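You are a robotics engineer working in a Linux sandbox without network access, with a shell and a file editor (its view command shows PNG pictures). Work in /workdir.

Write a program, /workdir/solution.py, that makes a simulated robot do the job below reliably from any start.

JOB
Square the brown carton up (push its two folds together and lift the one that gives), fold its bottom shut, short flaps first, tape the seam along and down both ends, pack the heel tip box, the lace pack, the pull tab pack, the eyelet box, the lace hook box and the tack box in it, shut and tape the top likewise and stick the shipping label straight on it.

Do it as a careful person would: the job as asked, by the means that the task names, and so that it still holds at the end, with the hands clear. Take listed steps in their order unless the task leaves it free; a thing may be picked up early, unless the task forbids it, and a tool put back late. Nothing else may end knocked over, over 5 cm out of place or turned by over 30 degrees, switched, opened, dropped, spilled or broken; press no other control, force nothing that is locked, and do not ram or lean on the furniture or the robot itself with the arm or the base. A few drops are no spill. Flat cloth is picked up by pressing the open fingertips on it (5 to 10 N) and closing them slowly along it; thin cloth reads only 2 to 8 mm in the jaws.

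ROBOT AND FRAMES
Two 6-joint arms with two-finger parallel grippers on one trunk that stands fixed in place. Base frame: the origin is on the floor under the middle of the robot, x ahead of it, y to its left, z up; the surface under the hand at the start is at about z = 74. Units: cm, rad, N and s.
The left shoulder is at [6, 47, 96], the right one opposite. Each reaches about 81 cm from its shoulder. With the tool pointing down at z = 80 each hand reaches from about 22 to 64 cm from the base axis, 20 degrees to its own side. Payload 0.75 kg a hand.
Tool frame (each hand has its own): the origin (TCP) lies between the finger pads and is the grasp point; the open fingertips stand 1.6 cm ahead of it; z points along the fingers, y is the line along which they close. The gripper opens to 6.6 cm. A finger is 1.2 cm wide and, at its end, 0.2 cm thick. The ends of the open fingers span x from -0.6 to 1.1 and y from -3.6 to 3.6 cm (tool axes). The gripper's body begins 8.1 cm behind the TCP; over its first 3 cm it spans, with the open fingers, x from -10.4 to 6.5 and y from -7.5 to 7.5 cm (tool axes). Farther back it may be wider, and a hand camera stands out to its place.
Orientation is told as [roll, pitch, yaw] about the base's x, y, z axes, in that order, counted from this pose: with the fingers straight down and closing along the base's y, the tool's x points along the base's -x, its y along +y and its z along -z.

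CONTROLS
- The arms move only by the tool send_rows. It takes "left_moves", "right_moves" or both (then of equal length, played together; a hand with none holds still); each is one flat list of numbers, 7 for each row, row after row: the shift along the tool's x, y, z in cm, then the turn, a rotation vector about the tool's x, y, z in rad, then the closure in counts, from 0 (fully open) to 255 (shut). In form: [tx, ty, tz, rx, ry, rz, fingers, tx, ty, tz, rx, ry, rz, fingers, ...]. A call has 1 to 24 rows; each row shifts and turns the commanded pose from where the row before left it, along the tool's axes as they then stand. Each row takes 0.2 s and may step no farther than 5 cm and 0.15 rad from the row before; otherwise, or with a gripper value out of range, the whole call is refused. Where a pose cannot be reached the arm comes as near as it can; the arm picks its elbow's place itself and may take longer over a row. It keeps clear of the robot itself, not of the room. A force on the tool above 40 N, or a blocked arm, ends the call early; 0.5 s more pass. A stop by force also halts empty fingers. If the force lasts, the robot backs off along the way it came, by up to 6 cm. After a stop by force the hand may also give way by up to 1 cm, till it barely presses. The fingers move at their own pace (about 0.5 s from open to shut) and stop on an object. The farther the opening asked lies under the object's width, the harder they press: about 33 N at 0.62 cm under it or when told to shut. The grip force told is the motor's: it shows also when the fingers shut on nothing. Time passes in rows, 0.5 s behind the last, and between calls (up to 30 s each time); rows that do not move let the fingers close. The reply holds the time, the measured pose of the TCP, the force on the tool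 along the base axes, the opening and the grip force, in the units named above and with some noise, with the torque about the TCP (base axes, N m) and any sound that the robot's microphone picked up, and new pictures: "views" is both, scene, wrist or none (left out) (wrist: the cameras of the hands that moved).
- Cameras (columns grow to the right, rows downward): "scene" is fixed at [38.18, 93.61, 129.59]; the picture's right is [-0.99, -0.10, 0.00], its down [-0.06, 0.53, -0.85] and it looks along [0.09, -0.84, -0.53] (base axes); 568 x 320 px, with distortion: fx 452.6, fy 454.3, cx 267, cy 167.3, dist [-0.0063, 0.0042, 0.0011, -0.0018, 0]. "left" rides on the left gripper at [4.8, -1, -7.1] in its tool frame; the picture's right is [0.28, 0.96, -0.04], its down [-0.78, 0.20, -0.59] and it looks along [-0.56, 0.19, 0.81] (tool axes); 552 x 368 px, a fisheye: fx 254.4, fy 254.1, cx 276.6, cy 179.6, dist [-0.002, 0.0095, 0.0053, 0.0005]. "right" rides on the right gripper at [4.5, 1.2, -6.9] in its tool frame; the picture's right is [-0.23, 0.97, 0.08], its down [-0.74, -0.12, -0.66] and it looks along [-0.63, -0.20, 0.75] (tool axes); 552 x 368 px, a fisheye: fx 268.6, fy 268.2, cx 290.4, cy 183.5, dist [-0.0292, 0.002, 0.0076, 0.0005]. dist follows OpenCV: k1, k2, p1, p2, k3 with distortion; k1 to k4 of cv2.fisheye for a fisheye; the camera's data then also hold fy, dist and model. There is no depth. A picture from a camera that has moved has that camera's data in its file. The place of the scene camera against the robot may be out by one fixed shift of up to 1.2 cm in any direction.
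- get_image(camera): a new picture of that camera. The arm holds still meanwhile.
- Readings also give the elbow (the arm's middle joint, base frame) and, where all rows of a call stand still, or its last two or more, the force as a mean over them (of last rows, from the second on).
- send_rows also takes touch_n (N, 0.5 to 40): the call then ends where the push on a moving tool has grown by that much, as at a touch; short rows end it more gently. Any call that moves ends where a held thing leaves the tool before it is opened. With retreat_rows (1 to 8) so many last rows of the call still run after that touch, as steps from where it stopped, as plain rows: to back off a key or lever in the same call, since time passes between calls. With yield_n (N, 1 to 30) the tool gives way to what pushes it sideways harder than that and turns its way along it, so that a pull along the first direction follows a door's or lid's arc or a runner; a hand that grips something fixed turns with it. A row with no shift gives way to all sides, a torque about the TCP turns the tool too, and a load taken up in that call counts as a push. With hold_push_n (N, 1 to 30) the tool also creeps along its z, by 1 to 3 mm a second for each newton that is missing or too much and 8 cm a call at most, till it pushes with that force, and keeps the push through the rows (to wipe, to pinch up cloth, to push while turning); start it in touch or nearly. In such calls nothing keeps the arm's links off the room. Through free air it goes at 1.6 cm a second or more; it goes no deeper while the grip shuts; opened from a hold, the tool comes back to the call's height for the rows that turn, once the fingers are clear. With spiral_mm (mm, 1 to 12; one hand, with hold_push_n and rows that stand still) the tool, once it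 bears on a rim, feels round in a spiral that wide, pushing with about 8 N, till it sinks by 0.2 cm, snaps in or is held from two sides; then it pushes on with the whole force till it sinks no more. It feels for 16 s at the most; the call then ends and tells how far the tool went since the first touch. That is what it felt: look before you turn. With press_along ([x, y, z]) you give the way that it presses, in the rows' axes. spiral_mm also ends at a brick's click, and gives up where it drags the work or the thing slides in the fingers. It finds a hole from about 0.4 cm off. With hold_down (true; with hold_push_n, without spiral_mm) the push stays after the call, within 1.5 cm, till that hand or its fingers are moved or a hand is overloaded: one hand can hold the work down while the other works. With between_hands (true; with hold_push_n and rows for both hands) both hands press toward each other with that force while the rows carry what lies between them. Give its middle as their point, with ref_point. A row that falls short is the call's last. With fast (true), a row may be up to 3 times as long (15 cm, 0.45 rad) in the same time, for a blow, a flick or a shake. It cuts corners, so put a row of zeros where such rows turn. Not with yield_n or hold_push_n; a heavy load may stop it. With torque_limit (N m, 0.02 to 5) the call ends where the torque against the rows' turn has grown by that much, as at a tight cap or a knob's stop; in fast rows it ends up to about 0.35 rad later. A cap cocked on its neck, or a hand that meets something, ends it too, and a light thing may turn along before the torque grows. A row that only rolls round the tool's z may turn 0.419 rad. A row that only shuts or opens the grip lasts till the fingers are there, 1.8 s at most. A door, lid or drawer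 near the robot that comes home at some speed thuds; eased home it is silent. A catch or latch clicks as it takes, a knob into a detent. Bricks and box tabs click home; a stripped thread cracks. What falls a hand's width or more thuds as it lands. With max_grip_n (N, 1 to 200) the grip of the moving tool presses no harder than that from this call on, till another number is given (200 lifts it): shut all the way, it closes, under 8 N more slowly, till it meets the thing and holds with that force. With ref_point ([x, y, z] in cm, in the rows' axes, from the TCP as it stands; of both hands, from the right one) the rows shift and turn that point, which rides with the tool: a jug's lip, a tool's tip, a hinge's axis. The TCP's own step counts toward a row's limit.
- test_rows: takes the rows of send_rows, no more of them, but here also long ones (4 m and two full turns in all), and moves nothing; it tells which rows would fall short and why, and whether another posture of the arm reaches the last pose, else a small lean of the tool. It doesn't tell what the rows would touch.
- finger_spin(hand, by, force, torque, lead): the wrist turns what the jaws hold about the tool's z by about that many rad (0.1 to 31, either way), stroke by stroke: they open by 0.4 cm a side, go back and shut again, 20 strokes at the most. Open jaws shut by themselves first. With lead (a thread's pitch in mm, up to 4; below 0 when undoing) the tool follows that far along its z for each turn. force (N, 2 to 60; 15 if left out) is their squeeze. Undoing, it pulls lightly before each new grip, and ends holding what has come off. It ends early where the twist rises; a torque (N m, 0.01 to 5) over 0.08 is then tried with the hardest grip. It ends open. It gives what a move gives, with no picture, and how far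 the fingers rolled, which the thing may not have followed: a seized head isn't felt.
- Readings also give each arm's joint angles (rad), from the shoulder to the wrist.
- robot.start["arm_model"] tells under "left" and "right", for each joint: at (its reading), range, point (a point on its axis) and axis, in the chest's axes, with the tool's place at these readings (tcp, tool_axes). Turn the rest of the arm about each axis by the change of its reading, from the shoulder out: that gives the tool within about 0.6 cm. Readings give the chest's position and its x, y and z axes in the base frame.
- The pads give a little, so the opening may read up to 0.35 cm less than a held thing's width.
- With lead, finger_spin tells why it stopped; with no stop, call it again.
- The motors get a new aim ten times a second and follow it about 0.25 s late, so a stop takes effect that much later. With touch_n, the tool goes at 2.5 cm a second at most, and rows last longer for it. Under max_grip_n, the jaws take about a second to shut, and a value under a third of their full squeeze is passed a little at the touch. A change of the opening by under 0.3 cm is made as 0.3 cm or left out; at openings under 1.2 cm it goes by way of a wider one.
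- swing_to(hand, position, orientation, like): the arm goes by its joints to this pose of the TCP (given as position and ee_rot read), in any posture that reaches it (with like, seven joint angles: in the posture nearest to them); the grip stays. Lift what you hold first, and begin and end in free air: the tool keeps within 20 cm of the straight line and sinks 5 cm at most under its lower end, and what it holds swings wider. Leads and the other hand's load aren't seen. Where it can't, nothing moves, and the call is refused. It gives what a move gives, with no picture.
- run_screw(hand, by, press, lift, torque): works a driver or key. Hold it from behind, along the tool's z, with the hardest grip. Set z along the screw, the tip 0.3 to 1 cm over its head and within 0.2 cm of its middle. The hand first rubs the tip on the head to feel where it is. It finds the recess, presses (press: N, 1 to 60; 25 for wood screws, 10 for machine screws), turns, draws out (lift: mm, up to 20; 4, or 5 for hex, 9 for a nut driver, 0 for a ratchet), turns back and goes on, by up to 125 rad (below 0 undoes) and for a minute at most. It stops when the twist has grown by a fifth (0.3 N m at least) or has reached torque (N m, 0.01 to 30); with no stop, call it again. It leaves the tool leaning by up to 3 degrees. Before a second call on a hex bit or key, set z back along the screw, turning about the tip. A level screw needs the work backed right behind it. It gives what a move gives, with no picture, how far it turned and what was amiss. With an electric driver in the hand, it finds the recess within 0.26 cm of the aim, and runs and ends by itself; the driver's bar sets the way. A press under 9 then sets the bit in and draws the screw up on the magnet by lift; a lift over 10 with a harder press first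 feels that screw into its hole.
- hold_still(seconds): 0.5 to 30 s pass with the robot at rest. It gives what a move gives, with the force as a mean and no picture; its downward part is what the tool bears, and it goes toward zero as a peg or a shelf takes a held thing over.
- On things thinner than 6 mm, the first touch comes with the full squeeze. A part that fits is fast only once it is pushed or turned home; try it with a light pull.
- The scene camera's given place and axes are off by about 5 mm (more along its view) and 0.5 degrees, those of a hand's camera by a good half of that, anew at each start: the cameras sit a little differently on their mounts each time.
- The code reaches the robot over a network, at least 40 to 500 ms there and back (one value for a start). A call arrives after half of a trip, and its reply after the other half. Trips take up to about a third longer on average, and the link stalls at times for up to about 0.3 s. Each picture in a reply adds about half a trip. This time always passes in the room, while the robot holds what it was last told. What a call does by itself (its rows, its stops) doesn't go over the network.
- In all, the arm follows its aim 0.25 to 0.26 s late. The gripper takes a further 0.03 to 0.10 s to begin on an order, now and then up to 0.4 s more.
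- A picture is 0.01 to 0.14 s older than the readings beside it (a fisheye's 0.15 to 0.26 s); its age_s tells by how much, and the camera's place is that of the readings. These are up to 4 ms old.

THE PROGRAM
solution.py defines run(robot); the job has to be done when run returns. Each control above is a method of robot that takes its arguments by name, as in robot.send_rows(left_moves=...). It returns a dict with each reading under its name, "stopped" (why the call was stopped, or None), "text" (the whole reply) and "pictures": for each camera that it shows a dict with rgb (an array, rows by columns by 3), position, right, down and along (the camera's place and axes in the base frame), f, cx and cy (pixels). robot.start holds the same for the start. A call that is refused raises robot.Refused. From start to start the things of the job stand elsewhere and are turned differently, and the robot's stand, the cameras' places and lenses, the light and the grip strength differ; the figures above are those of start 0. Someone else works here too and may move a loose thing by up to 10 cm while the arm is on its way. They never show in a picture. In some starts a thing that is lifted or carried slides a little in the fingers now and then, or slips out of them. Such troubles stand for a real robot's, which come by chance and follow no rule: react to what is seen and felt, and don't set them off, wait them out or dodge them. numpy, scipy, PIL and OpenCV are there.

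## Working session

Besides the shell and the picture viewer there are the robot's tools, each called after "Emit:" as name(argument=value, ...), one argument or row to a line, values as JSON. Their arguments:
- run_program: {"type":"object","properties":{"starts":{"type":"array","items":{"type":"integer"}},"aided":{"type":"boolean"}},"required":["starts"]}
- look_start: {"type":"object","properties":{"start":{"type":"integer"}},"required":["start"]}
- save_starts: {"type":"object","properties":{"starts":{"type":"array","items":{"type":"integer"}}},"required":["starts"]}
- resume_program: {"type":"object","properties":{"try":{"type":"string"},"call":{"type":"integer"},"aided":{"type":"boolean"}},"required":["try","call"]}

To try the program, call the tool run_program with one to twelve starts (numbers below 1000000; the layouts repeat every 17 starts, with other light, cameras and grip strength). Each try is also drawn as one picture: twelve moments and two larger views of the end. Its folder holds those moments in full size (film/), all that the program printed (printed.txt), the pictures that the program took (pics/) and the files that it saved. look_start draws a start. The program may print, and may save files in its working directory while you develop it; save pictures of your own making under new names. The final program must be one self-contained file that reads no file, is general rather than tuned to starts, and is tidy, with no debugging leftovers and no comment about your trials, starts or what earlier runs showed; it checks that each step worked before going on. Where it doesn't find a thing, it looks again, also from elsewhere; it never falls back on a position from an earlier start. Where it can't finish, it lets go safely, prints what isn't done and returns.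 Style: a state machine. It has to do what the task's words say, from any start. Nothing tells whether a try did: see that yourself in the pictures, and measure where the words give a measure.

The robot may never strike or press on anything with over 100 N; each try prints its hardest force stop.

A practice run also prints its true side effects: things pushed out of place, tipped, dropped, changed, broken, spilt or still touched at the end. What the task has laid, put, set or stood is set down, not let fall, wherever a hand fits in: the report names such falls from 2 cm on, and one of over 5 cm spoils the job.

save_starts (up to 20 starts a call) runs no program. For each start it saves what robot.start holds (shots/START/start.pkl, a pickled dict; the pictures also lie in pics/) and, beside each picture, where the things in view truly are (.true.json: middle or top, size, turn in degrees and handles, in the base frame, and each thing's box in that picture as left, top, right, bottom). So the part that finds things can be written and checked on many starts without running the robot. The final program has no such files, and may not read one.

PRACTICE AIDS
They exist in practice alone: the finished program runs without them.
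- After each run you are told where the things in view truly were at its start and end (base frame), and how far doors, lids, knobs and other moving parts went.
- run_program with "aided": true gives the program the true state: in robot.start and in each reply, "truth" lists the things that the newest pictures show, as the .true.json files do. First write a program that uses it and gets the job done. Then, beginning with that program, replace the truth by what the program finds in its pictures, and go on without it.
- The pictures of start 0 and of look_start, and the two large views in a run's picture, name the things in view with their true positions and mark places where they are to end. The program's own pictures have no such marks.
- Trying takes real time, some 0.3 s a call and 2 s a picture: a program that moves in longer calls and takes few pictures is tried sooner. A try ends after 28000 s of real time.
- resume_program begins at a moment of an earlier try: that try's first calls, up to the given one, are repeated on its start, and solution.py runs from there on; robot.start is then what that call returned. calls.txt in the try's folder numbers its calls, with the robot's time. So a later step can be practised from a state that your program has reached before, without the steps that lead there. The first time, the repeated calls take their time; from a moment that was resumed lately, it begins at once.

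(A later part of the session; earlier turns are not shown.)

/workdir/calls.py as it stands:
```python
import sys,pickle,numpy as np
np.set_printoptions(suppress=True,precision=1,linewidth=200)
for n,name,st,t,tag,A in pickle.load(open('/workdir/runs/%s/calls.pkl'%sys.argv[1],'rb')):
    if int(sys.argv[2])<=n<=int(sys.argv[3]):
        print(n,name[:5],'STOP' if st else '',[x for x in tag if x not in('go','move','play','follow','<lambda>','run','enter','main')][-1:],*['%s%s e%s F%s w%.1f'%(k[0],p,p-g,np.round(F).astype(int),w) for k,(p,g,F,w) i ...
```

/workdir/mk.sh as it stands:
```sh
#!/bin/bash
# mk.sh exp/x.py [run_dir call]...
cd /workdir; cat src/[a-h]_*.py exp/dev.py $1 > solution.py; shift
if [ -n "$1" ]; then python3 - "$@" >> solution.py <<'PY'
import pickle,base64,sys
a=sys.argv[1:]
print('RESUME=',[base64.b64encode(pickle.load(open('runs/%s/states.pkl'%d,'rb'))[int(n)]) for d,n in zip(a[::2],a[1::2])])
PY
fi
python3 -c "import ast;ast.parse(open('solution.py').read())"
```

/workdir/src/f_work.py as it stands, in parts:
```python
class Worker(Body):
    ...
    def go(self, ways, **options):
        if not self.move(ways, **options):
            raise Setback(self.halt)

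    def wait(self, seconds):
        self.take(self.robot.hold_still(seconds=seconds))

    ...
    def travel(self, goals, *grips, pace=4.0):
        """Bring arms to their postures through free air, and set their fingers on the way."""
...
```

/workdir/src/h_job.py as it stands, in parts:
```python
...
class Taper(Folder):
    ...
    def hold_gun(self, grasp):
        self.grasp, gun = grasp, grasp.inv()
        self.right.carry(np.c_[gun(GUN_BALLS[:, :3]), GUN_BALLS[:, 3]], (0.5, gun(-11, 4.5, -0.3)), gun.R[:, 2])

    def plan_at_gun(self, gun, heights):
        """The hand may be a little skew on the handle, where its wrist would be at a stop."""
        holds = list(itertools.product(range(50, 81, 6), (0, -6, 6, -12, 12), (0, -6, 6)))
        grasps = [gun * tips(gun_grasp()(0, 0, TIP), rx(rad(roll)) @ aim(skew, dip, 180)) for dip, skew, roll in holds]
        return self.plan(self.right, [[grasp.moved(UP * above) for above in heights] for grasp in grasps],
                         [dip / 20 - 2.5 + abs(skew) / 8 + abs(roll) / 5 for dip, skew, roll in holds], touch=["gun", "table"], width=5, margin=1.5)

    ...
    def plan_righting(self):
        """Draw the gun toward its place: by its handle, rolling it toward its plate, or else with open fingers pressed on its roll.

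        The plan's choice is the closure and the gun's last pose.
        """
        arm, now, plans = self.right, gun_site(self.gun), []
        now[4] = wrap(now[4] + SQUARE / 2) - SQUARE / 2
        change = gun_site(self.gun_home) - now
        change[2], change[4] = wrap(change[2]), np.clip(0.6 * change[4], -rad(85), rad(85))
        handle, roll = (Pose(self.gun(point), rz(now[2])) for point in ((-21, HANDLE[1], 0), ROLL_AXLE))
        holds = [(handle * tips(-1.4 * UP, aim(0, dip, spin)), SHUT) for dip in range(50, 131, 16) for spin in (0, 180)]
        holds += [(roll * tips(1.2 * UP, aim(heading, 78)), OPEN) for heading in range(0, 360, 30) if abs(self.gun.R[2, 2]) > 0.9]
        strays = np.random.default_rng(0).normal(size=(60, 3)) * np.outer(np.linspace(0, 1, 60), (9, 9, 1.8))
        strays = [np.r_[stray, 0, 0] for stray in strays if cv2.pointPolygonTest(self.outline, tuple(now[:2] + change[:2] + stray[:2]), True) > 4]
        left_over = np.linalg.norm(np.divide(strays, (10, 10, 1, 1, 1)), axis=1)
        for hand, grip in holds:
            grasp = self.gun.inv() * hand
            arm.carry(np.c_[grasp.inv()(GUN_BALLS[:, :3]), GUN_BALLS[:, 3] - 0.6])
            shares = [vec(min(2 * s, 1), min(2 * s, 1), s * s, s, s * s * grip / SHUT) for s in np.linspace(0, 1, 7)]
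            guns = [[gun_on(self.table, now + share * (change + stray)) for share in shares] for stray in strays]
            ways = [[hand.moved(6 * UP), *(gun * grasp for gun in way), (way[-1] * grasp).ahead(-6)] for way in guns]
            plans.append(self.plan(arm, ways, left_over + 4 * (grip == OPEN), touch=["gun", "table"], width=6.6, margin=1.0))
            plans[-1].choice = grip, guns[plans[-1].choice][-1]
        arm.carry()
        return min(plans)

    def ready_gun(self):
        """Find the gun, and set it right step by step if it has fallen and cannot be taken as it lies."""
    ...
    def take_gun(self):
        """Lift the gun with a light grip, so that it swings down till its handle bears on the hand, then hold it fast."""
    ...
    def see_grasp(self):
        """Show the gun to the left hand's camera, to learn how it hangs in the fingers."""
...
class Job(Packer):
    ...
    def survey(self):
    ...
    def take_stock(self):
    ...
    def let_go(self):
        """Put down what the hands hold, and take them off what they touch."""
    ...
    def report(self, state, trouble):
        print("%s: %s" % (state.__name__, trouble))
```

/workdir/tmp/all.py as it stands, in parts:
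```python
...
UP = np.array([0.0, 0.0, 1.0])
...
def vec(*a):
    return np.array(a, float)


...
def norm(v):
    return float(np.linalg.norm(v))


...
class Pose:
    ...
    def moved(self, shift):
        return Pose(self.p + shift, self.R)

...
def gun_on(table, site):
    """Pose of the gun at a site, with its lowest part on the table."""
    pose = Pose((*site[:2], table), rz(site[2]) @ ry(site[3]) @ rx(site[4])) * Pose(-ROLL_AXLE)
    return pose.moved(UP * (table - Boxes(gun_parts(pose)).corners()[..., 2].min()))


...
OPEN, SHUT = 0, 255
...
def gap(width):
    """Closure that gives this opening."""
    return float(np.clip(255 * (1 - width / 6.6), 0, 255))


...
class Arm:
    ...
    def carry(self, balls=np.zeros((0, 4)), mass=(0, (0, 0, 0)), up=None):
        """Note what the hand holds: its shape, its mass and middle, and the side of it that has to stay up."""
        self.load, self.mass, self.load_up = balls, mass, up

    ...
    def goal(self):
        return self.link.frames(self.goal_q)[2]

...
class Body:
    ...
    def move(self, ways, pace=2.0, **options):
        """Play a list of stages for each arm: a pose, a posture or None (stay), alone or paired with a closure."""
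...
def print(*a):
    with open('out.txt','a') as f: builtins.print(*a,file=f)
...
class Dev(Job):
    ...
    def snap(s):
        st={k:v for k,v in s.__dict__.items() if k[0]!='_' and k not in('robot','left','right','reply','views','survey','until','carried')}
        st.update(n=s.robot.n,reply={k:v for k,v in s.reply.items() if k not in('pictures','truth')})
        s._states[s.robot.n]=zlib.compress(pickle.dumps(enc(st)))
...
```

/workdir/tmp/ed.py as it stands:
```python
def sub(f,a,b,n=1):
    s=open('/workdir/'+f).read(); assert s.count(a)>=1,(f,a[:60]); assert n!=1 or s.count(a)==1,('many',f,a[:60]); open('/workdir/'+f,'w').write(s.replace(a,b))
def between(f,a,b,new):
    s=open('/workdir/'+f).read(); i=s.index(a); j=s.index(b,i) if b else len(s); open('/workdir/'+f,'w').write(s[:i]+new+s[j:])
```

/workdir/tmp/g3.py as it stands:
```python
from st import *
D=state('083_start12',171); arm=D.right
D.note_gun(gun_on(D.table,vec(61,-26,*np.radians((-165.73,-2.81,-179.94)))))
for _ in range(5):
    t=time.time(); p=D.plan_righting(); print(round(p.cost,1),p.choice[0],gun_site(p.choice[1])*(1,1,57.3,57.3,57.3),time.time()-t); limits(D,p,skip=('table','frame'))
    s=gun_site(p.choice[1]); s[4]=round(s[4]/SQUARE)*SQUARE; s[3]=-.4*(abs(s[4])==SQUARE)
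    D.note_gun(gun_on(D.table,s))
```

```bash
cd /workdir && python3 - <<'E'
import pickle
P=pickle.load(open('/workdir/runs/096_start12/pics.pkl','rb'))
for p in P: print(p['n'],[(t['centre'][:2],t['yaw']) for t in p['truth'] if t['name'] in('shipping label',)],end='; ')
E
python3 calls.py 096_start12 186 194 r | cut -c1-110
```

```text
173 [([68.3, -42.4], -87.0)]; 175 [([68.3, -42.4], -87.0)]; 184 [([68.3, -42.4], -87.0)]; 186 [([68.3, -42.4], -87.0)]; 196 [([68.1, -48.6], -55.0)]; 198 [([68.1, -48.6], -55.0)]; 206 [([68.1, -48.6], -55.0)]; 208 [([68.1, -48.6], -55.0)]; 210 [([68.1, -48.6], -55.0)]; 221 [([68.1, -48.6], -55.0)]; 223 [([68.1, -48.6], -55.0)]; 187 send_  ['arrives'] r[ 59.4 -32.7  81.9] e[-0.1  0.   0. ] F[-20  -6   2] w6.6
188 send_  ['ready_gun'] r[ 59.6 -32.7  76. ] e[0.2 0.  0.1] F[4 2 5] w6.6
189 send_  ['set_grip'] r[ 59.7 -32.8  75.8] e[ 0.2 -0.1 -0. ] F[10  3  8] w2.2
190 send_  ['ready_gun'] r[ 52.  -47.7  77.5] e[ 0.1  0.3 -0.1] F[19  3 -9] w2.2
191 send_  ['ready_gun'] r[ 39.4 -50.3  81. ] e[ 0.1 -0.  -0. ] F[ 5 -1  3] w2.2
192 send_  ['ready_gun'] r[ 35.7 -38.6  82.5] e[ 0.3 -0.1  0.1] F[ 7 -3  5] w2.2
193 send_  ['set_grip'] r[ 35.6 -38.6  82.4] e[ 0.2 -0.1 -0.1] F[ 6 -3  2] w6.6
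194 send_  ['ready_gun'] r[ 35.2 -44.3  82.9] e[-0.1  0.2 -0.1] F[-7  7  7] w6.6
```

```bash
cd /workdir && cat > tmp/e1.py <<'E'
from ed import *
H='src/h_job.py'
sub(H,'''        left_over = np.linalg.norm(np.divide(strays, (10, 10, 1, 1, 1)), axis=1)
''','''        left_over = np.linalg.norm(np.divide(strays, (10, 10, 1, 1, 1)), axis=1)
        shares = np.array([(min(1.5 * s, 1), min(1.5 * s, 1), s * s, s, s * s) for s in np.linspace(0, 1, 15)])
''')
sub(H,'''            shares = [vec(min(2 * s, 1), min(2 * s, 1), s * s, s, s * s * grip / SHUT) for s in np.linspace(0, 1, 7)]
            guns = [[gun_on(self.table, now + share * (change + stray)) for share in shares] for stray in strays]
''','''            free = 1 if grip == SHUT else (1, 1, 0, 0, 0)
            guns = [[gun_on(self.table, now + share * free * (change + stray)) for share in shares] for stray in strays]
''')
sub(H,'touch=["gun", "table"], width=6.6, margin=1.0))','touch=["gun", "table"], width=6.6, margin=1.5))')
E
python3 tmp/e1.py; python3 tmp/g3.py | grep -v ^right; cat > exp/dg.py <<'E'
def main(d):
    d.survey(); d.take_stock()
    rng=np.random.default_rng(int(d.table*1e4)); arm=d.right
    for k in range(4):
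        d.state='tape'; d.snap(); print('== round',k,'#%d'%d.robot.n)
        for d.setbacks in range(1,5):
            try:
                d.ready_gun(); break
            except Setback as e:
                d.report(d.tape,e); d.let_go()
        else: return
        d.setbacks=0
        if k==3: return
        d.take_gun()
        if k==2:
            d.see_grasp(); g=d.grasp; arm.carry(); p=d.plan_at_gun(d.gun_home,(22,0)); d.hold_gun(g)
            d.travel({arm:p.angles[arm][0]},pace=2.5)
        else:
            d.go({arm:[arm.goal.moved(UP*rng.uniform(-3,4))]})
        d.move({arm:[(None,gap(2.6)),None,None]},max_grip_n=3)
        d.move({arm:[(None,gap(3.2)),None,None]}); d.wait(2)
        d.move({arm:[(arm.goal.moved(UP*3),SHUT),None,None]},max_grip_n=200)
        d.let_go()
E
./mk.sh exp/dg.py
```

```text
6.7 0 [  44.56  -39.35 -165.74   -2.81 -179.95] 1.8799896240234375
2.9 255 [ 46.68 -40.56  32.22   0.   -95.01] 2.088881015777588
0.2 255 [ 48.1  -40.43  40.93   0.   -36.  ] 0.9651303291320801
0.1 255 [ 48.1  -40.43  40.93   0.     0.  ] 2.3407883644104004
0.1 255 [ 48.1  -40.43  40.93   0.     0.  ] 2.3906338214874268
```

Emit:
run_program(
  starts=[0,1,2,3,5,6,8,9,13,14],
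  aided=true,
)

```text
start 0: the program ran to its end; ended at 278 s after 130 calls; force stops 0; side effects: none; picture: runs/097_start0/film.png
truly, at the start (base frame, cm): brown carton middle [41.6, 9.6, 74.2], turned -88.0 degrees; heel tip box middle [66.9, 41.7, 76.5], turned 143.0 degrees; brown carton inside top [37.1, 9.5, 82.9], turned -88.0 degrees; lace pack middle [59.4, 33.4, 75.9], turned 64.0 degrees; pull tab pack middle [72.6, 34.2, 75.8], turned 44.0 degrees; eyelet box middle [52.0, 36.4, 76.2], turned 74.0 degrees; lace hook box middle [63.9, 26.4, 76.2], turned 145.0 degrees; tack box middle [59.4, 44.3, 76.1], turned 78.0 degrees; shipping label middle [62.0, -42.8, 81.6], turned -89.0 degrees; brown carton back bottom flap middle [32.7, -7.7, 75.2], turned to 0.0 degrees (shut 90.0, open 0.0); brown carton front bottom flap middle [32.2, 9.3, 74.2], turned to 0.0 degrees (shut 90.0, open 0.0); brown carton left bottom flap middle [32.5, 12.8, 74.9], turned to 0.0 degrees (shut 90.0, open 0.0); brown carton back wall middle [42.1, -7.4, 75.2], turned to 178.0 degrees (shut 90.0, open 0.0); brown carton left wall middle [41.5, 13.1, 74.9], turned to 2.0 degrees (shut 90.0, open 0.0); brown carton back top flap middle [51.5, -7.1, 75.2], turned to 0.0 degrees (shut 90.0, open 0.0); brown carton front top flap middle [51.0, 9.9, 74.2], turned to 0.0 degrees (shut 90.0, open 0.0)
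truly, at the end (base frame, cm): brown carton middle [41.6, 9.6, 74.2], turned -88.0 degrees; heel tip box middle [66.9, 41.7, 76.5], turned 143.0 degrees; brown carton inside top [37.1, 9.5, 82.9], turned -88.0 degrees; lace pack middle [59.4, 33.4, 75.9], turned 64.0 degrees; pull tab pack middle [72.6, 34.2, 75.8], turned 44.0 degrees; eyelet box middle [52.0, 36.4, 76.2], turned 74.0 degrees; lace hook box middle [63.9, 26.4, 76.2], turned 145.0 degrees; tack box middle [59.4, 44.3, 76.1], turned 78.0 degrees; shipping label middle [62.0, -42.8, 81.6], turned -89.0 degrees; red tape gun middle [34.3, -35.6, 76.9], turned 14.0 degrees; brown carton right wall middle [42.2, -10.9, 74.5], turned to 2.0 degrees (shut 90.0, open 0.0); brown carton back wall middle [42.1, -7.4, 75.2], turned to 178.0 degrees (shut 90.0, open 0.0); brown carton back bottom flap middle [32.7, -7.7, 75.2], turned to 0.0 degrees (shut 90.0, open 0.0); brown carton right top flap middle [51.2, -10.6, 74.5], turned to -0.0 degrees (shut 90.0, open 0.0); brown carton back top flap middle [51.5, -7.1, 75.2], turned to 0.0 degrees (shut 90.0, open 0.0); label feeder middle [64.6, -42.8, 77.8], turned -89.0 degrees
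truly, parts that move: brown carton back bottom flap turns from 90 (shut) to 0 (open) degrees: 0 at the start, 0 to 0 on the way, 0 at the end; brown carton front bottom flap turns from 90 (shut) to 0 (open) degrees: 0 at the start, 0 to 0 on the way, 0 at the end; brown carton left bottom flap turns from 90 (shut) to 0 (open) degrees: 0 at the start, 0 to 0 on the way, 0 at the end; brown carton back wall turns from 90 (shut) to 0 (open) degrees: 178 at the start, 178 to 178 on the way, 178 at the end; brown carton left wall turns from 90 (shut) to 0 (open) degrees: 2 at the start, 2 to 2 on the way, 2 at the end; brown carton back top flap turns from 90 (shut) to 0 (open) degrees: 0 at the start, 0 to 0 on the way, 0 at the end; brown carton front top flap turns from 90 (shut) to 0 (open) degrees: 0 at the start, 0 to 0 on the way, 0 at the end; brown carton left top flap turns from 90 (shut) to 0 (open) degrees: 0 at the start, 0 to 0 on the way, 0 at the end

start 1: the program ran to its end; ended at 257 s after 126 calls; force stops 0; side effects: none; picture: runs/097_start1/film.png
truly, at the start (base frame, cm): brown carton middle [43.6, 16.3, 74.9], turned -77.0 degrees; heel tip box middle [27.8, 41.4, 77.2], turned 5.0 degrees; brown carton inside top [39.3, 15.4, 83.6], turned -77.0 degrees; lace pack middle [24.3, 47.4, 76.5], turned 6.0 degrees; pull tab pack middle [37.9, 46.7, 76.4], turned 49.0 degrees; eyelet box middle [41.0, 39.3, 76.9], turned 146.0 degrees; lace hook box middle [33.0, 53.5, 76.9], turned -70.0 degrees; tack box middle [32.1, 34.1, 76.8], turned 155.0 degrees; shipping label middle [73.0, -24.3, 82.3], turned -78.0 degrees; brown carton back bottom flap middle [38.2, -2.3, 75.9], turned to 0.0 degrees (shut 90.0, open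 0.0); brown carton right bottom flap middle [39.3, -5.6, 75.2], turned to -0.0 degrees (shut 90.0, open 0.0); brown carton front bottom flap middle [34.5, 14.3, 74.9], turned to 0.0 degrees (shut 90.0, open 0.0); brown carton left bottom flap middle [34.1, 17.8, 75.6], turned to 0.0 degrees (shut 90.0, open 0.0); brown carton back wall middle [47.3, -0.2, 75.9], turned to 178.0 degrees (shut 90.0, open 0.0); spares board middle [32.5, 44.2, 75.0], turned 30.0 degrees; brown carton left wall middle [42.8, 19.8, 75.6], turned to 2.0 degrees (shut 90.0, open 0.0)
truly, at the end (base frame, cm): heel tip box middle [27.8, 41.4, 77.2], turned 5.0 degrees; brown carton inside top [39.3, 15.4, 83.6], turned -77.0 degrees; lace pack middle [24.3, 47.4, 76.5], turned 6.0 degrees; pull tab pack middle [37.9, 46.7, 76.4], turned 49.0 degrees; eyelet box middle [41.0, 39.3, 76.9], turned 146.0 degrees; lace hook box middle [33.0, 53.5, 76.9], turned -70.0 degrees; tack box middle [32.1, 34.1, 76.8], turned 155.0 degrees; shipping label middle [73.0, -24.3, 82.3], turned -78.0 degrees; red tape gun middle [47.3, -28.9, 77.7], turned 53.0 degrees; brown carton right wall middle [48.1, -3.7, 75.2], turned to 2.0 degrees (shut 90.0, open 0.0); brown carton right bottom flap middle [39.3, -5.6, 75.2], turned to -0.0 degrees (shut 90.0, open 0.0); brown carton back wall middle [47.3, -0.2, 75.9], turned to 178.0 degrees (shut 90.0, open 0.0); brown carton back bottom flap middle [38.2, -2.3, 75.9], turned to 0.0 degrees (shut 90.0, open 0.0); brown carton right top flap middle [56.9, -1.7, 75.2], turned to -0.0 degrees (shut 90.0, open 0.0); brown carton back top flap middle [56.5, 1.8, 75.9], turned to 0.0 degrees (shut 90.0, open 0.0); label feeder middle [75.6, -23.8, 78.5], turned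 -78.0 degrees
truly, parts that move: brown carton back bottom flap turns from 90 (shut) to 0 (open) degrees: 0 at the start, 0 to 0 on the way, 0 at the end; brown carton right bottom flap turns from 90 (shut) to 0 (open) degrees: -0 at the start, -0 to -0 on the way, -0 at the end; brown carton front bottom flap turns from 90 (shut) to 0 (open) degrees: 0 at the start, 0 to 0 on the way, 0 at the end; brown carton left bottom flap turns from 90 (shut) to 0 (open) degrees: 0 at the start, 0 to 0 on the way, 0 at the end; brown carton back wall turns from 90 (shut) to 0 (open) degrees: 178 at the start, 178 to 178 on the way, 178 at the end; brown carton left wall turns from 90 (shut) to 0 (open) degrees: 2 at the start, 2 to 2 on the way, 2 at the end; brown carton left top flap turns from 90 (shut) to 0 (open) degrees: 0 at the start, 0 to 0 on the way, 0 at the end; brown carton front top flap turns from 90 (shut) to 0 (open) degrees: 0 at the start, 0 to 0 on the way, 0 at the end

start 2: the program ran to its end; ended at 581 s after 192 calls; force stops 0; side effects: none; picture: runs/097_start2/film.png
truly, at the start (base frame, cm): brown carton middle [41.2, 12.5, 74.2], turned -68.0 degrees; heel tip box middle [36.2, 32.2, 76.4], turned -55.0 degrees; brown carton inside top [37.1, 10.8, 82.9], turned -68.0 degrees; lace pack middle [32.8, 41.7, 75.8], turned -18.0 degrees; pull tab pack middle [27.6, 29.2, 75.7], turned 12.0 degrees; eyelet box middle [26.4, 37.2, 76.1], turned 135.0 degrees; lace hook box middle [42.3, 42.5, 76.1], turned 169.0 degrees; tack box middle [44.7, 34.8, 76.0], turned 39.0 degrees; shipping label middle [71.9, -32.7, 81.6], turned -95.0 degrees; brown carton front bottom flap middle [32.5, 9.0, 74.2], turned to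 0.0 degrees (shut 90.0, open 0.0); brown carton left bottom flap middle [31.5, 12.4, 74.9], turned to 0.0 degrees (shut 90.0, open 0.0); brown carton back bottom flap middle [38.9, -6.8, 75.2], turned to 0.0 degrees (shut 90.0, open 0.0); brown carton left wall middle [39.9, 15.7, 74.9], turned to 2.0 degrees (shut 90.0, open 0.0); brown carton right bottom flap middle [40.6, -9.9, 74.5], turned to -0.0 degrees (shut 90.0, open 0.0); brown carton back wall middle [47.6, -3.2, 75.2], turned to 178.0 degrees (shut 90.0, open 0.0); brown carton right wall middle [48.9, -6.5, 74.5], turned to 2.0 degrees (shut 90.0, open 0.0)
truly, at the end (base frame, cm): heel tip box middle [36.2, 32.2, 76.4], turned -55.0 degrees; brown carton inside top [37.1, 10.8, 82.9], turned -68.0 degrees; lace pack middle [32.8, 41.7, 75.8], turned -18.0 degrees; pull tab pack middle [27.6, 29.2, 75.7], turned 12.0 degrees; eyelet box middle [26.4, 37.2, 76.1], turned 135.0 degrees; lace hook box middle [42.3, 42.5, 76.1], turned 169.0 degrees; tack box middle [44.7, 34.8, 76.0], turned 39.0 degrees; shipping label middle [71.9, -32.7, 81.6], turned -95.0 degrees; red tape gun middle [35.0, -45.0, 76.7], turned 65.0 degrees; brown carton right bottom flap middle [40.6, -9.9, 74.5], turned to -0.0 degrees (shut 90.0, open 0.0); brown carton back bottom flap middle [38.9, -6.8, 75.2], turned to 0.0 degrees (shut 90.0, open 0.0); brown carton right wall middle [48.9, -6.5, 74.5], turned to 2.0 degrees (shut 90.0, open 0.0); label feeder middle [74.5, -32.9, 77.8], turned -95.0 degrees; brown carton back wall middle [47.6, -3.2, 75.2], turned to 178.0 degrees (shut 90.0, open 0.0); brown carton right top flap middle [57.3, -3.1, 74.5], turned to -0.0 degrees (shut 90.0, open 0.0)
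truly, parts that move: brown carton front bottom flap turns from 90 (shut) to 0 (open) degrees: 0 at the start, 0 to 0 on the way, 0 at the end; brown carton left bottom flap turns from 90 (shut) to 0 (open) degrees: 0 at the start, 0 to 0 on the way, 0 at the end; brown carton back bottom flap turns from 90 (shut) to 0 (open) degrees: 0 at the start, 0 to 0 on the way, 0 at the end; brown carton left wall turns from 90 (shut) to 0 (open) degrees: 2 at the start, 2 to 2 on the way, 2 at the end; brown carton right bottom flap turns from 90 (shut) to 0 (open) degrees: -0 at the start, -0 to -0 on the way, -0 at the end; brown carton back wall turns from 90 (shut) to 0 (open) degrees: 178 at the start, 178 to 178 on the way, 178 at the end; brown carton right wall turns from 90 (shut) to 0 (open) degrees: 2 at the start, 2 to 2 on the way, 2 at the end; brown carton left top flap turns from 90 (shut) to 0 (open) degrees: 0 at the start, 0 to 0 on the way, 0 at the end

start 3: the program ran to its end; ended at 220 s after 97 calls; force stops 0; side effects: none; picture: runs/097_start3/film.png
truly, at the start (base frame, cm): brown carton middle [44.0, 9.2, 74.8], turned -90.0 degrees; heel tip box middle [63.6, 41.4, 76.9], turned 78.0 degrees; brown carton inside top [39.5, 9.2, 83.5], turned -90.0 degrees; lace pack middle [52.8, 44.0, 76.5], turned -23.0 degrees; pull tab pack middle [61.2, 32.9, 76.3], turned -13.0 degrees; eyelet box middle [49.2, 34.3, 76.7], turned -102.0 degrees; lace hook box middle [52.1, 51.6, 76.7], turned -94.0 degrees; tack box middle [62.6, 50.8, 76.6], turned 62.0 degrees; shipping label middle [72.4, -27.5, 82.1], turned -101.0 degrees; brown carton back bottom flap middle [34.5, -7.8, 75.8], turned to 0.0 degrees (shut 90.0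, open 0.0); brown carton back wall middle [43.9, -7.8, 75.8], turned to 178.0 degrees (shut 90.0, open 0.0); brown carton front bottom flap middle [34.6, 9.2, 74.8], turned to 0.0 degrees (shut 90.0, open 0.0); brown carton left bottom flap middle [35.0, 12.7, 75.5], turned to 0.0 degrees (shut 90.0, open 0.0); brown carton left wall middle [44.0, 12.7, 75.5], turned to 2.0 degrees (shut 90.0, open 0.0); brown carton back top flap middle [53.3, -7.9, 75.8], turned to 0.0 degrees (shut 90.0, open 0.0); brown carton front top flap middle [53.4, 9.1, 74.8], turned to 0.0 degrees (shut 90.0, open 0.0)
truly, at the end (base frame, cm): brown carton middle [44.0, 9.2, 74.8], turned -90.0 degrees; heel tip box middle [63.6, 41.4, 76.9], turned 78.0 degrees; brown carton inside top [39.5, 9.2, 83.5], turned -90.0 degrees; lace pack middle [52.8, 44.0, 76.5], turned -23.0 degrees; pull tab pack middle [61.2, 32.9, 76.3], turned -13.0 degrees; eyelet box middle [49.2, 34.3, 76.7], turned -102.0 degrees; lace hook box middle [52.1, 51.6, 76.7], turned -94.0 degrees; tack box middle [62.6, 50.8, 76.6], turned 62.0 degrees; shipping label middle [72.4, -27.5, 82.1], turned -101.0 degrees; red tape gun middle [40.3, -33.6, 77.5], turned -15.0 degrees; brown carton right wall middle [43.9, -11.4, 75.1], turned to 2.0 degrees (shut 90.0, open 0.0); brown carton back wall middle [43.9, -7.8, 75.8], turned to 178.0 degrees (shut 90.0, open 0.0); brown carton right top flap middle [52.9, -11.4, 75.1], turned to -0.0 degrees (shut 90.0, open 0.0); brown carton back bottom flap middle [34.5, -7.8, 75.8], turned to 0.0 degrees (shut 90.0, open 0.0); spares board middle [57.7, 42.3, 74.9], turned 174.0 degrees; brown carton back top flap middle [53.3, -7.9, 75.8], turned to 0.0 degrees (shut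 90.0, open 0.0)
truly, parts that move: brown carton back bottom flap turns from 90 (shut) to 0 (open) degrees: 0 at the start, 0 to 0 on the way, 0 at the end; brown carton back wall turns from 90 (shut) to 0 (open) degrees: 178 at the start, 178 to 178 on the way, 178 at the end; brown carton front bottom flap turns from 90 (shut) to 0 (open) degrees: 0 at the start, 0 to 0 on the way, 0 at the end; brown carton left bottom flap turns from 90 (shut) to 0 (open) degrees: 0 at the start, 0 to 0 on the way, 0 at the end; brown carton left wall turns from 90 (shut) to 0 (open) degrees: 2 at the start, 2 to 2 on the way, 2 at the end; brown carton back top flap turns from 90 (shut) to 0 (open) degrees: 0 at the start, 0 to 0 on the way, 0 at the end; brown carton front top flap turns from 90 (shut) to 0 (open) degrees: 0 at the start, 0 to 0 on the way, 0 at the end; brown carton right wall turns from 90 (shut) to 0 (open) degrees: 2 at the start, 2 to 2 on the way, 2 at the end

start 5: the program ran to its end; ended at 360 s after 162 calls; force stops 0; side effects: none; picture: runs/097_start5/film.png
truly, at the start (base frame, cm): brown carton middle [42.7, 4.2, 74.4], turned -98.0 degrees; heel tip box middle [54.4, 40.7, 76.5], turned 25.0 degrees; brown carton inside top [38.3, 4.8, 83.1], turned -98.0 degrees; lace pack middle [43.9, 37.4, 76.0], turned -160.0 degrees; pull tab pack middle [56.5, 32.9, 75.9], turned 22.0 degrees; eyelet box middle [52.6, 47.8, 76.2], turned 138.0 degrees; lace hook box middle [44.2, 29.9, 76.2], turned -51.0 degrees; tack box middle [41.1, 43.4, 76.2], turned -111.0 degrees; shipping label middle [76.8, -35.9, 81.7], turned -56.0 degrees; brown carton front bottom flap middle [33.4, 5.5, 74.4], turned to 0.0 degrees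 (shut 90.0, open 0.0); brown carton back bottom flap middle [31.0, -11.3, 75.4], turned to 0.0 degrees (shut 90.0, open 0.0); brown carton back wall middle [40.3, -12.6, 75.4], turned to 178.0 degrees (shut 90.0, open 0.0); brown carton left bottom flap middle [34.3, 8.9, 75.1], turned to 0.0 degrees (shut 90.0, open 0.0); brown carton left wall middle [43.2, 7.7, 75.1], turned to 2.0 degrees (shut 90.0, open 0.0); brown carton front top flap middle [52.0, 2.8, 74.4], turned to 0.0 degrees (shut 90.0, open 0.0); brown carton back top flap middle [49.6, -14.0, 75.4], turned to 0.0 degrees (shut 90.0, open 0.0)
truly, at the end (base frame, cm): brown carton middle [41.0, 5.6, 74.4], turned -89.0 degrees; heel tip box middle [54.4, 40.7, 76.5], turned 25.0 degrees; brown carton inside top [36.6, 5.5, 83.1], turned -89.0 degrees; lace pack middle [43.9, 37.4, 76.0], turned -160.0 degrees; pull tab pack middle [56.5, 32.9, 75.9], turned 22.0 degrees; eyelet box middle [52.6, 47.8, 76.2], turned 138.0 degrees; lace hook box middle [44.2, 29.9, 76.2], turned -51.0 degrees; tack box middle [41.1, 43.4, 76.2], turned -111.0 degrees; shipping label middle [76.8, -35.9, 81.7], turned -56.0 degrees; red tape gun middle [56.4, -38.8, 77.1], turned 44.0 degrees; brown carton right top flap middle [50.4, -14.8, 74.7], turned to -0.0 degrees (shut 90.0, open 0.0); label feeder middle [78.9, -34.4, 78.0], turned -56.0 degrees; brown carton back top flap middle [50.7, -11.3, 75.4], turned to 0.0 degrees (shut 90.0, open 0.0); brown carton right wall middle [41.4, -14.9, 74.7], turned to 2.0 degrees (shut 90.0, open 0.0); brown carton back wall middle [41.3, -11.4, 75.4], turned to 178.0 degrees (shut 90.0, open 0.0); brown carton right bottom flap middle [32.4, -15.1, 74.7], turned to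 -0.0 degrees (shut 90.0, open 0.0)
truly, parts that move: brown carton front bottom flap turns from 90 (shut) to 0 (open) degrees: 0 at the start, 0 to 0 on the way, 0 at the end; brown carton back bottom flap turns from 90 (shut) to 0 (open) degrees: 0 at the start, 0 to 0 on the way, 0 at the end; brown carton back wall turns from 90 (shut) to 0 (open) degrees: 178 at the start, 178 to 178 on the way, 178 at the end; brown carton left bottom flap turns from 90 (shut) to 0 (open) degrees: 0 at the start, 0 to 0 on the way, 0 at the end; brown carton left wall turns from 90 (shut) to 0 (open) degrees: 2 at the start, 2 to 2 on the way, 2 at the end; brown carton front top flap turns from 90 (shut) to 0 (open) degrees: 0 at the start, 0 to 0 on the way, 0 at the end; brown carton back top flap turns from 90 (shut) to 0 (open) degrees: 0 at the start, 0 to 0 on the way, 0 at the end; brown carton right wall turns from 90 (shut) to 0 (open) degrees: 2 at the start, 2 to 2 on the way, 2 at the end

start 6: the program ran to its end; ended at 255 s after 132 calls; force stops 0; side effects: none; picture: runs/097_start6/film.png
truly, at the start (base frame, cm): brown carton middle [34.5, 18.2, 73.8], turned -72.0 degrees; heel tip box middle [35.0, 46.7, 75.9], turned -81.0 degrees; brown carton inside top [30.3, 16.8, 82.5], turned -72.0 degrees; lace pack middle [43.7, 48.0, 75.6], turned -6.0 degrees; pull tab pack middle [33.4, 55.6, 75.4], turned -150.0 degrees; eyelet box middle [45.6, 57.7, 75.6], turned 49.0 degrees; lace hook box middle [45.3, 40.2, 75.6], turned 60.0 degrees; tack box middle [35.0, 39.5, 75.6], turned -3.0 degrees; shipping label middle [64.0, -24.4, 81.2], turned -61.0 degrees; brown carton back bottom flap middle [30.7, -0.8, 74.8], turned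 to 0.0 degrees (shut 90.0, open 0.0); brown carton back wall middle [39.7, 2.0, 74.8], turned to 178.0 degrees (shut 90.0, open 0.0); brown carton front bottom flap middle [25.6, 15.3, 73.8], turned to 0.0 degrees (shut 90.0, open 0.0); brown carton left bottom flap middle [24.9, 18.8, 74.5], turned to 0.0 degrees (shut 90.0, open 0.0); brown carton back top flap middle [48.6, 4.9, 74.8], turned to 0.0 degrees (shut 90.0, open 0.0); brown carton left wall middle [33.4, 21.5, 74.5], turned to 2.0 degrees (shut 90.0, open 0.0); brown carton front top flap middle [43.4, 21.0, 73.8], turned to 0.0 degrees (shut 90.0, open 0.0)
truly, at the end (base frame, cm): brown carton middle [34.5, 18.2, 73.8], turned -72.0 degrees; heel tip box middle [35.0, 46.7, 75.9], turned -81.0 degrees; brown carton inside top [30.3, 16.8, 82.5], turned -72.0 degrees; lace pack middle [43.7, 48.0, 75.6], turned -6.0 degrees; pull tab pack middle [33.4, 55.6, 75.4], turned -150.0 degrees; eyelet box middle [45.6, 57.7, 75.6], turned 49.0 degrees; lace hook box middle [45.3, 40.2, 75.6], turned 60.0 degrees; tack box middle [35.0, 39.5, 75.6], turned -3.0 degrees; shipping label middle [64.0, -24.4, 81.2], turned -61.0 degrees; red tape gun middle [52.9, -31.0, 76.6], turned 134.0 degrees; label feeder middle [66.3, -23.1, 77.4], turned -61.0 degrees; brown carton right bottom flap middle [32.2, -4.1, 74.1], turned to -0.0 degrees (shut 90.0, open 0.0); brown carton right wall middle [40.7, -1.4, 74.1], turned to 2.0 degrees (shut 90.0, open 0.0); brown carton back bottom flap middle [30.7, -0.8, 74.8], turned to 0.0 degrees (shut 90.0, open 0.0); brown carton back top flap middle [48.6, 4.9, 74.8], turned to 0.0 degrees (shut 90.0, open 0.0); brown carton back wall middle [39.7, 2.0, 74.8], turned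 to 178.0 degrees (shut 90.0, open 0.0)
truly, parts that move: brown carton back bottom flap turns from 90 (shut) to 0 (open) degrees: 0 at the start, 0 to 0 on the way, 0 at the end; brown carton back wall turns from 90 (shut) to 0 (open) degrees: 178 at the start, 178 to 178 on the way, 178 at the end; brown carton front bottom flap turns from 90 (shut) to 0 (open) degrees: 0 at the start, 0 to 0 on the way, 0 at the end; brown carton left bottom flap turns from 90 (shut) to 0 (open) degrees: 0 at the start, 0 to 0 on the way, 0 at the end; brown carton back top flap turns from 90 (shut) to 0 (open) degrees: 0 at the start, 0 to 0 on the way, 0 at the end; brown carton left wall turns from 90 (shut) to 0 (open) degrees: 2 at the start, 2 to 2 on the way, 2 at the end; brown carton front top flap turns from 90 (shut) to 0 (open) degrees: 0 at the start, 0 to 0 on the way, 0 at the end; brown carton left top flap turns from 90 (shut) to 0 (open) degrees: 0 at the start, 0 to 0 on the way, 0 at the end

start 8: the program ran to its end; ended at 301 s after 131 calls; force stops 0; side effects: none; picture: runs/097_start8/film.png
truly, at the start (base frame, cm): brown carton middle [43.1, -5.7, 74.8], turned -76.0 degrees; heel tip box middle [51.2, 27.6, 77.0], turned -154.0 degrees; brown carton inside top [38.8, -6.7, 83.4], turned -76.0 degrees; lace pack middle [60.8, 33.3, 76.5], turned 24.0 degrees; pull tab pack middle [48.0, 36.4, 76.3], turned 0.0 degrees; eyelet box middle [52.6, 19.5, 76.8], turned 25.0 degrees; lace hook box middle [62.3, 26.0, 76.8], turned 16.0 degrees; tack box middle [58.5, 41.5, 76.7], turned 172.0 degrees; shipping label middle [77.7, -36.2, 82.1], turned -86.0 degrees; brown carton left bottom flap middle [33.6, -4.4, 75.4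], turned to 0.0 degrees (shut 90.0, open 0.0); brown carton front bottom flap middle [34.0, -7.9, 74.8], turned to 0.0 degrees (shut 90.0, open 0.0); brown carton left wall middle [42.3, -2.2, 75.4], turned to 2.0 degrees (shut 90.0, open 0.0); brown carton back bottom flap middle [38.0, -24.4, 75.7], turned to 0.0 degrees (shut 90.0, open 0.0); brown carton back wall middle [47.1, -22.2, 75.7], turned to 178.0 degrees (shut 90.0, open 0.0); brown carton right bottom flap middle [39.2, -27.7, 75.1], turned to -0.0 degrees (shut 90.0, open 0.0); brown carton left top flap middle [51.0, -0.1, 75.4], turned to 0.0 degrees (shut 90.0, open 0.0)
truly, at the end (base frame, cm): heel tip box middle [51.2, 27.6, 77.0], turned -154.0 degrees; lace pack middle [60.8, 33.3, 76.5], turned 24.0 degrees; pull tab pack middle [48.0, 36.4, 76.3], turned 0.0 degrees; eyelet box middle [52.6, 19.5, 76.8], turned 25.0 degrees; lace hook box middle [62.3, 26.0, 76.8], turned 16.0 degrees; tack box middle [58.5, 41.5, 76.7], turned 172.0 degrees; shipping label middle [77.7, -36.2, 82.1], turned -86.0 degrees; red tape gun middle [45.1, -39.0, 77.5], turned -2.0 degrees; brown carton right top flap middle [56.7, -23.1, 74.8], turned to 0.1 degrees (shut 90.0, open 0.0); brown carton back wall middle [47.2, -21.9, 75.6], turned to 178.0 degrees (shut 90.0, open 0.0); brown carton back top flap middle [56.3, -19.6, 75.5], turned to 0.2 degrees (shut 90.0, open 0.0); brown carton back bottom flap middle [38.1, -24.1, 75.6], turned to 0.2 degrees (shut 90.0, open 0.0); label feeder middle [80.3, -36.0, 78.3], turned -86.0 degrees; brown carton front top flap middle [52.3, -3.1, 75.2], turned to 0.1 degrees (shut 90.0, open 0.0); brown carton front bottom flap middle [34.0, -7.5, 75.2], turned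 to 0.1 degrees (shut 90.0, open 0.0); brown carton left wall middle [42.3, -1.9, 76.0], turned to 2.0 degrees (shut 90.0, open 0.0)
truly, parts that move: brown carton left bottom flap turns from 90 (shut) to 0 (open) degrees: 0 at the start, 0 to 0 on the way, 0 at the end; brown carton front bottom flap turns from 90 (shut) to 0 (open) degrees: 0 at the start, 0 to 0.1 on the way, 0.1 at the end; brown carton left wall turns from 90 (shut) to 0 (open) degrees: 2 at the start, 2 to 2 on the way, 2 at the end; brown carton back bottom flap turns from 90 (shut) to 0 (open) degrees: 0 at the start, 0 to 0.2 on the way, 0.2 at the end; brown carton back wall turns from 90 (shut) to 0 (open) degrees: 178 at the start, 178 to 178 on the way, 178 at the end; brown carton right bottom flap turns from 90 (shut) to 0 (open) degrees: -0 at the start, -0 to 0.1 on the way, 0.1 at the end; brown carton left top flap turns from 90 (shut) to 0 (open) degrees: 0 at the start, 0 to 0 on the way, 0 at the end; brown carton right wall turns from 90 (shut) to 0 (open) degrees: 2 at the start, 2 to 2 on the way, 2 at the end

start 9: the program ran to its end; ended at 274 s after 124 calls; force stops 0; side effects: none; picture: runs/097_start9/film.png
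truly, at the start (base frame, cm): heel tip box middle [55.4, 37.1, 77.3], turned 87.0 degrees; brown carton inside top [44.6, 6.0, 83.8], turned -114.0 degrees; lace pack middle [63.2, 42.3, 76.7], turned 118.0 degrees; pull tab pack middle [62.8, 28.6, 76.6], turned 56.0 degrees; eyelet box middle [54.2, 25.3, 77.0], turned 92.0 degrees; lace hook box middle [48.9, 31.9, 77.0], turned 143.0 degrees; tack box middle [69.3, 35.2, 76.9], turned -46.0 degrees; shipping label middle [63.6, -45.3, 82.4], turned -127.0 degrees; brown carton back bottom flap middle [33.1, -7.4, 76.1], turned to 0.0 degrees (shut 90.0, open 0.0); brown carton back wall middle [41.6, -11.3, 76.1], turned to 178.0 degrees (shut 90.0, open 0.0); brown carton front bottom flap middle [40.1, 8.1, 75.1], turned to 0.0 degrees (shut 90.0, open 0.0); brown carton left bottom flap middle [41.9, 11.1, 75.8], turned to 0.0 degrees (shut 90.0, open 0.0); brown carton back top flap middle [50.2, -15.2, 76.1], turned to 0.0 degrees (shut 90.0, open 0.0); brown carton left wall middle [50.1, 7.4, 75.8], turned to 2.0 degrees (shut 90.0, open 0.0); brown carton front top flap middle [57.2, 0.3, 75.1], turned to 0.0 degrees (shut 90.0, open 0.0); brown carton left top flap middle [58.3, 3.7, 75.8], turned to 0.0 degrees (shut 90.0, open 0.0)
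truly, at the end (base frame, cm): heel tip box middle [55.4, 37.1, 77.3], turned 87.0 degrees; brown carton inside top [44.6, 6.0, 83.8], turned -114.0 degrees; lace pack middle [63.2, 42.3, 76.7], turned 118.0 degrees; pull tab pack middle [62.8, 28.6, 76.6], turned 56.0 degrees; eyelet box middle [54.2, 25.3, 77.0], turned 92.0 degrees; lace hook box middle [48.9, 31.9, 77.0], turned 143.0 degrees; tack box middle [69.3, 35.2, 76.9], turned -46.0 degrees; shipping label middle [63.6, -45.3, 82.4], turned -127.0 degrees; brown carton back wall middle [41.6, -11.3, 76.1], turned to 178.0 degrees (shut 90.0, open 0.0); brown carton back top flap middle [50.2, -15.2, 76.1], turned to 0.0 degrees (shut 90.0, open 0.0); red tape gun middle [31.1, -47.1, 77.8], turned 28.0 degrees; brown carton back bottom flap middle [33.1, -7.4, 76.1], turned to 0.0 degrees (shut 90.0, open 0.0); label feeder middle [65.6, -46.9, 78.7], turned -127.0 degrees; brown carton front top flap middle [57.2, 0.3, 75.1], turned to 0.0 degrees (shut 90.0, open 0.0); brown carton front bottom flap middle [40.1, 8.1, 75.1], turned to 0.0 degrees (shut 90.0, open 0.0); brown carton left wall middle [50.1, 7.4, 75.8], turned to 2.0 degrees (shut 90.0, open 0.0)
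truly, parts that move: brown carton back bottom flap turns from 90 (shut) to 0 (open) degrees: 0 at the start, 0 to 0 on the way, 0 at the end; brown carton back wall turns from 90 (shut) to 0 (open) degrees: 178 at the start, 178 to 178 on the way, 178 at the end; brown carton front bottom flap turns from 90 (shut) to 0 (open) degrees: 0 at the start, 0 to 0 on the way, 0 at the end; brown carton left bottom flap turns from 90 (shut) to 0 (open) degrees: 0 at the start, 0 to 0 on the way, 0 at the end; brown carton back top flap turns from 90 (shut) to 0 (open) degrees: 0 at the start, 0 to 0 on the way, 0 at the end; brown carton left wall turns from 90 (shut) to 0 (open) degrees: 2 at the start, 2 to 2 on the way, 2 at the end; brown carton front top flap turns from 90 (shut) to 0 (open) degrees: 0 at the start, 0 to 0 on the way, 0 at the end; brown carton left top flap turns from 90 (shut) to 0 (open) degrees: 0 at the start, 0 to 0 on the way, 0 at the end

start 13: the program ran to its end; ended at 374 s after 167 calls; force stops 0; side effects: none; picture: runs/097_start13/film.png
truly, at the start (base frame, cm): brown carton middle [45.1, -5.6, 74.0], turned -83.0 degrees; heel tip box middle [63.5, 26.7, 76.2], turned 121.0 degrees; brown carton inside top [40.7, -6.2, 82.7], turned -83.0 degrees; lace pack middle [54.1, 24.4, 75.7], turned -168.0 degrees; pull tab pack middle [66.5, 17.9, 75.5], turned 22.0 degrees; eyelet box middle [53.6, 32.2, 75.9], turned -72.0 degrees; lace hook box middle [63.0, 35.4, 75.9], turned -180.0 degrees; tack box middle [57.0, 17.9, 75.8], turned 57.0 degrees; shipping label middle [70.2, -44.2, 81.3], turned -103.0 degrees; brown carton left wall middle [44.6, -2.1, 74.7], turned to 2.0 degrees (shut 90.0, open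 0.0); brown carton left bottom flap middle [35.7, -3.3, 74.7], turned to 0.0 degrees (shut 90.0, open 0.0); brown carton left top flap middle [53.6, -0.9, 74.7], turned to 0.0 degrees (shut 90.0, open 0.0); spares board middle [59.0, 25.8, 74.1], turned -164.0 degrees; brown carton front bottom flap middle [35.8, -6.8, 74.0], turned to 0.0 degrees (shut 90.0, open 0.0); brown carton front top flap middle [54.4, -4.4, 74.0], turned to 0.0 degrees (shut 90.0, open 0.0); brown carton back bottom flap middle [38.0, -23.6, 75.0], turned to 0.0 degrees (shut 90.0, open 0.0)
truly, at the end (base frame, cm): brown carton middle [45.1, -5.1, 74.0], turned -82.0 degrees; heel tip box middle [63.5, 26.7, 76.2], turned 121.0 degrees; brown carton inside top [40.6, -5.7, 82.7], turned -82.0 degrees; lace pack middle [54.1, 24.4, 75.7], turned -168.0 degrees; pull tab pack middle [66.5, 17.9, 75.5], turned 22.0 degrees; eyelet box middle [53.6, 32.2, 75.9], turned -72.0 degrees; lace hook box middle [63.0, 35.4, 75.9], turned -180.0 degrees; tack box middle [57.0, 17.9, 75.8], turned 57.0 degrees; shipping label middle [70.2, -44.2, 81.3], turned -103.0 degrees; red tape gun middle [43.6, -48.2, 76.7], turned -12.0 degrees; brown carton back wall middle [47.5, -21.9, 75.0], turned to 178.0 degrees (shut 90.0, open 0.0); brown carton back bottom flap middle [38.2, -23.2, 74.9], turned to 0.4 degrees (shut 90.0, open 0.0); brown carton back top flap middle [56.8, -20.6, 75.0], turned to 0.1 degrees (shut 90.0, open 0.0); label feeder middle [72.8, -44.7, 77.6], turned -103.0 degrees; brown carton front bottom flap middle [35.8, -6.4, 74.0], turned to 0.1 degrees (shut 90.0, open 0.0); brown carton front top flap middle [54.4, -3.8, 74.0], turned to -0.0 degrees (shut 90.0, open 0.0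)
truly, parts that move: brown carton left wall turns from 90 (shut) to 0 (open) degrees: 2 at the start, 2 to 2 on the way, 2 at the end; brown carton left bottom flap turns from 90 (shut) to 0 (open) degrees: 0 at the start, 0 to 0.2 on the way, 0.2 at the end; brown carton left top flap turns from 90 (shut) to 0 (open) degrees: 0 at the start, 0 to 0 on the way, 0 at the end; brown carton front bottom flap turns from 90 (shut) to 0 (open) degrees: 0 at the start, 0 to 0.1 on the way, 0.1 at the end; brown carton front top flap turns from 90 (shut) to 0 (open) degrees: 0 at the start, 0 to 0 on the way, -0 at the end; brown carton back bottom flap turns from 90 (shut) to 0 (open) degrees: 0 at the start, 0 to 0.5 on the way, 0.4 at the end; brown carton back wall turns from 90 (shut) to 0 (open) degrees: 178 at the start, 178 to 178 on the way, 178 at the end; brown carton back top flap turns from 90 (shut) to 0 (open) degrees: 0 at the start, 0 to 0.1 on the way, 0.1 at the end

start 14: the program ran to its end; ended at 219 s after 91 calls; force stops 3, the hardest at 43 N; side effects: order gun is still touched; picture: runs/097_start14/film.png
truly, at the start (base frame, cm): brown carton middle [49.0, 7.5, 75.2], turned -95.0 degrees; heel tip box middle [72.4, 39.5, 77.3], turned 10.0 degrees; brown carton inside top [44.6, 7.9, 83.8], turned -95.0 degrees; lace pack middle [62.4, 37.3, 76.9], turned 5.0 degrees; pull tab pack middle [71.8, 31.0, 76.7], turned 82.0 degrees; eyelet box middle [73.1, 47.6, 77.1], turned 158.0 degrees; lace hook box middle [64.3, 47.5, 77.1], turned 70.0 degrees; tack box middle [64.3, 30.8, 77.0], turned -91.0 degrees; shipping label middle [74.9, -35.8, 82.5], turned -98.0 degrees; brown carton back bottom flap middle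 [38.1, -8.6, 76.1], turned to 0.0 degrees (shut 90.0, open 0.0); brown carton front bottom flap middle [39.7, 8.4, 75.2], turned to 0.0 degrees (shut 90.0, open 0.0); brown carton back wall middle [47.5, -9.4, 76.1], turned to 178.0 degrees (shut 90.0, open 0.0); brown carton left bottom flap middle [40.4, 11.8, 75.8], turned to 0.0 degrees (shut 90.0, open 0.0); brown carton left wall middle [49.3, 11.0, 75.8], turned to 2.0 degrees (shut 90.0, open 0.0); brown carton back top flap middle [56.8, -10.3, 76.1], turned to 0.0 degrees (shut 90.0, open 0.0); brown carton front top flap middle [58.4, 6.7, 75.2], turned to 0.0 degrees (shut 90.0, open 0.0)
truly, at the end (base frame, cm): brown carton middle [49.0, 7.5, 75.2], turned -95.0 degrees; heel tip box middle [72.4, 39.5, 77.3], turned 10.0 degrees; brown carton inside top [44.6, 7.9, 83.8], turned -95.0 degrees; lace pack middle [62.4, 37.3, 76.9], turned 5.0 degrees; pull tab pack middle [71.8, 31.0, 76.7], turned 82.0 degrees; eyelet box middle [73.1, 47.6, 77.1], turned 158.0 degrees; lace hook box middle [64.3, 47.5, 77.1], turned 70.0 degrees; tack box middle [64.3, 30.8, 77.0], turned -91.0 degrees; shipping label middle [74.9, -35.8, 82.5], turned -98.0 degrees; red tape gun middle [48.2, -32.8, 77.9], turned -15.0 degrees; brown carton right wall middle [47.2, -12.9, 75.5], turned to 2.0 degrees (shut 90.0, open 0.0); brown carton right bottom flap middle [38.2, -12.1, 75.5], turned to -0.0 degrees (shut 90.0, open 0.0); brown carton right top flap middle [56.1, -13.7, 75.5], turned to -0.0 degrees (shut 90.0, open 0.0); brown carton back wall middle [47.5, -9.4, 76.1], turned to 178.0 degrees (shut 90.0, open 0.0); brown carton back bottom flap middle [38.1, -8.6, 76.1], turned to 0.0 degrees (shut 90.0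, open 0.0); brown carton back top flap middle [56.8, -10.3, 76.1], turned to 0.0 degrees (shut 90.0, open 0.0)
truly, parts that move: brown carton back bottom flap turns from 90 (shut) to 0 (open) degrees: 0 at the start, 0 to 0 on the way, 0 at the end; brown carton front bottom flap turns from 90 (shut) to 0 (open) degrees: 0 at the start, 0 to 0 on the way, 0 at the end; brown carton back wall turns from 90 (shut) to 0 (open) degrees: 178 at the start, 178 to 178 on the way, 178 at the end; brown carton left bottom flap turns from 90 (shut) to 0 (open) degrees: 0 at the start, 0 to 0 on the way, 0 at the end; brown carton left wall turns from 90 (shut) to 0 (open) degrees: 2 at the start, 2 to 2 on the way, 2 at the end; brown carton back top flap turns from 90 (shut) to 0 (open) degrees: 0 at the start, 0 to 0 on the way, 0 at the end; brown carton front top flap turns from 90 (shut) to 0 (open) degrees: 0 at the start, 0 to 0 on the way, 0 at the end; brown carton right bottom flap turns from 90 (shut) to 0 (open) degrees: -0 at the start, -0 to -0 on the way, -0 at the end
```

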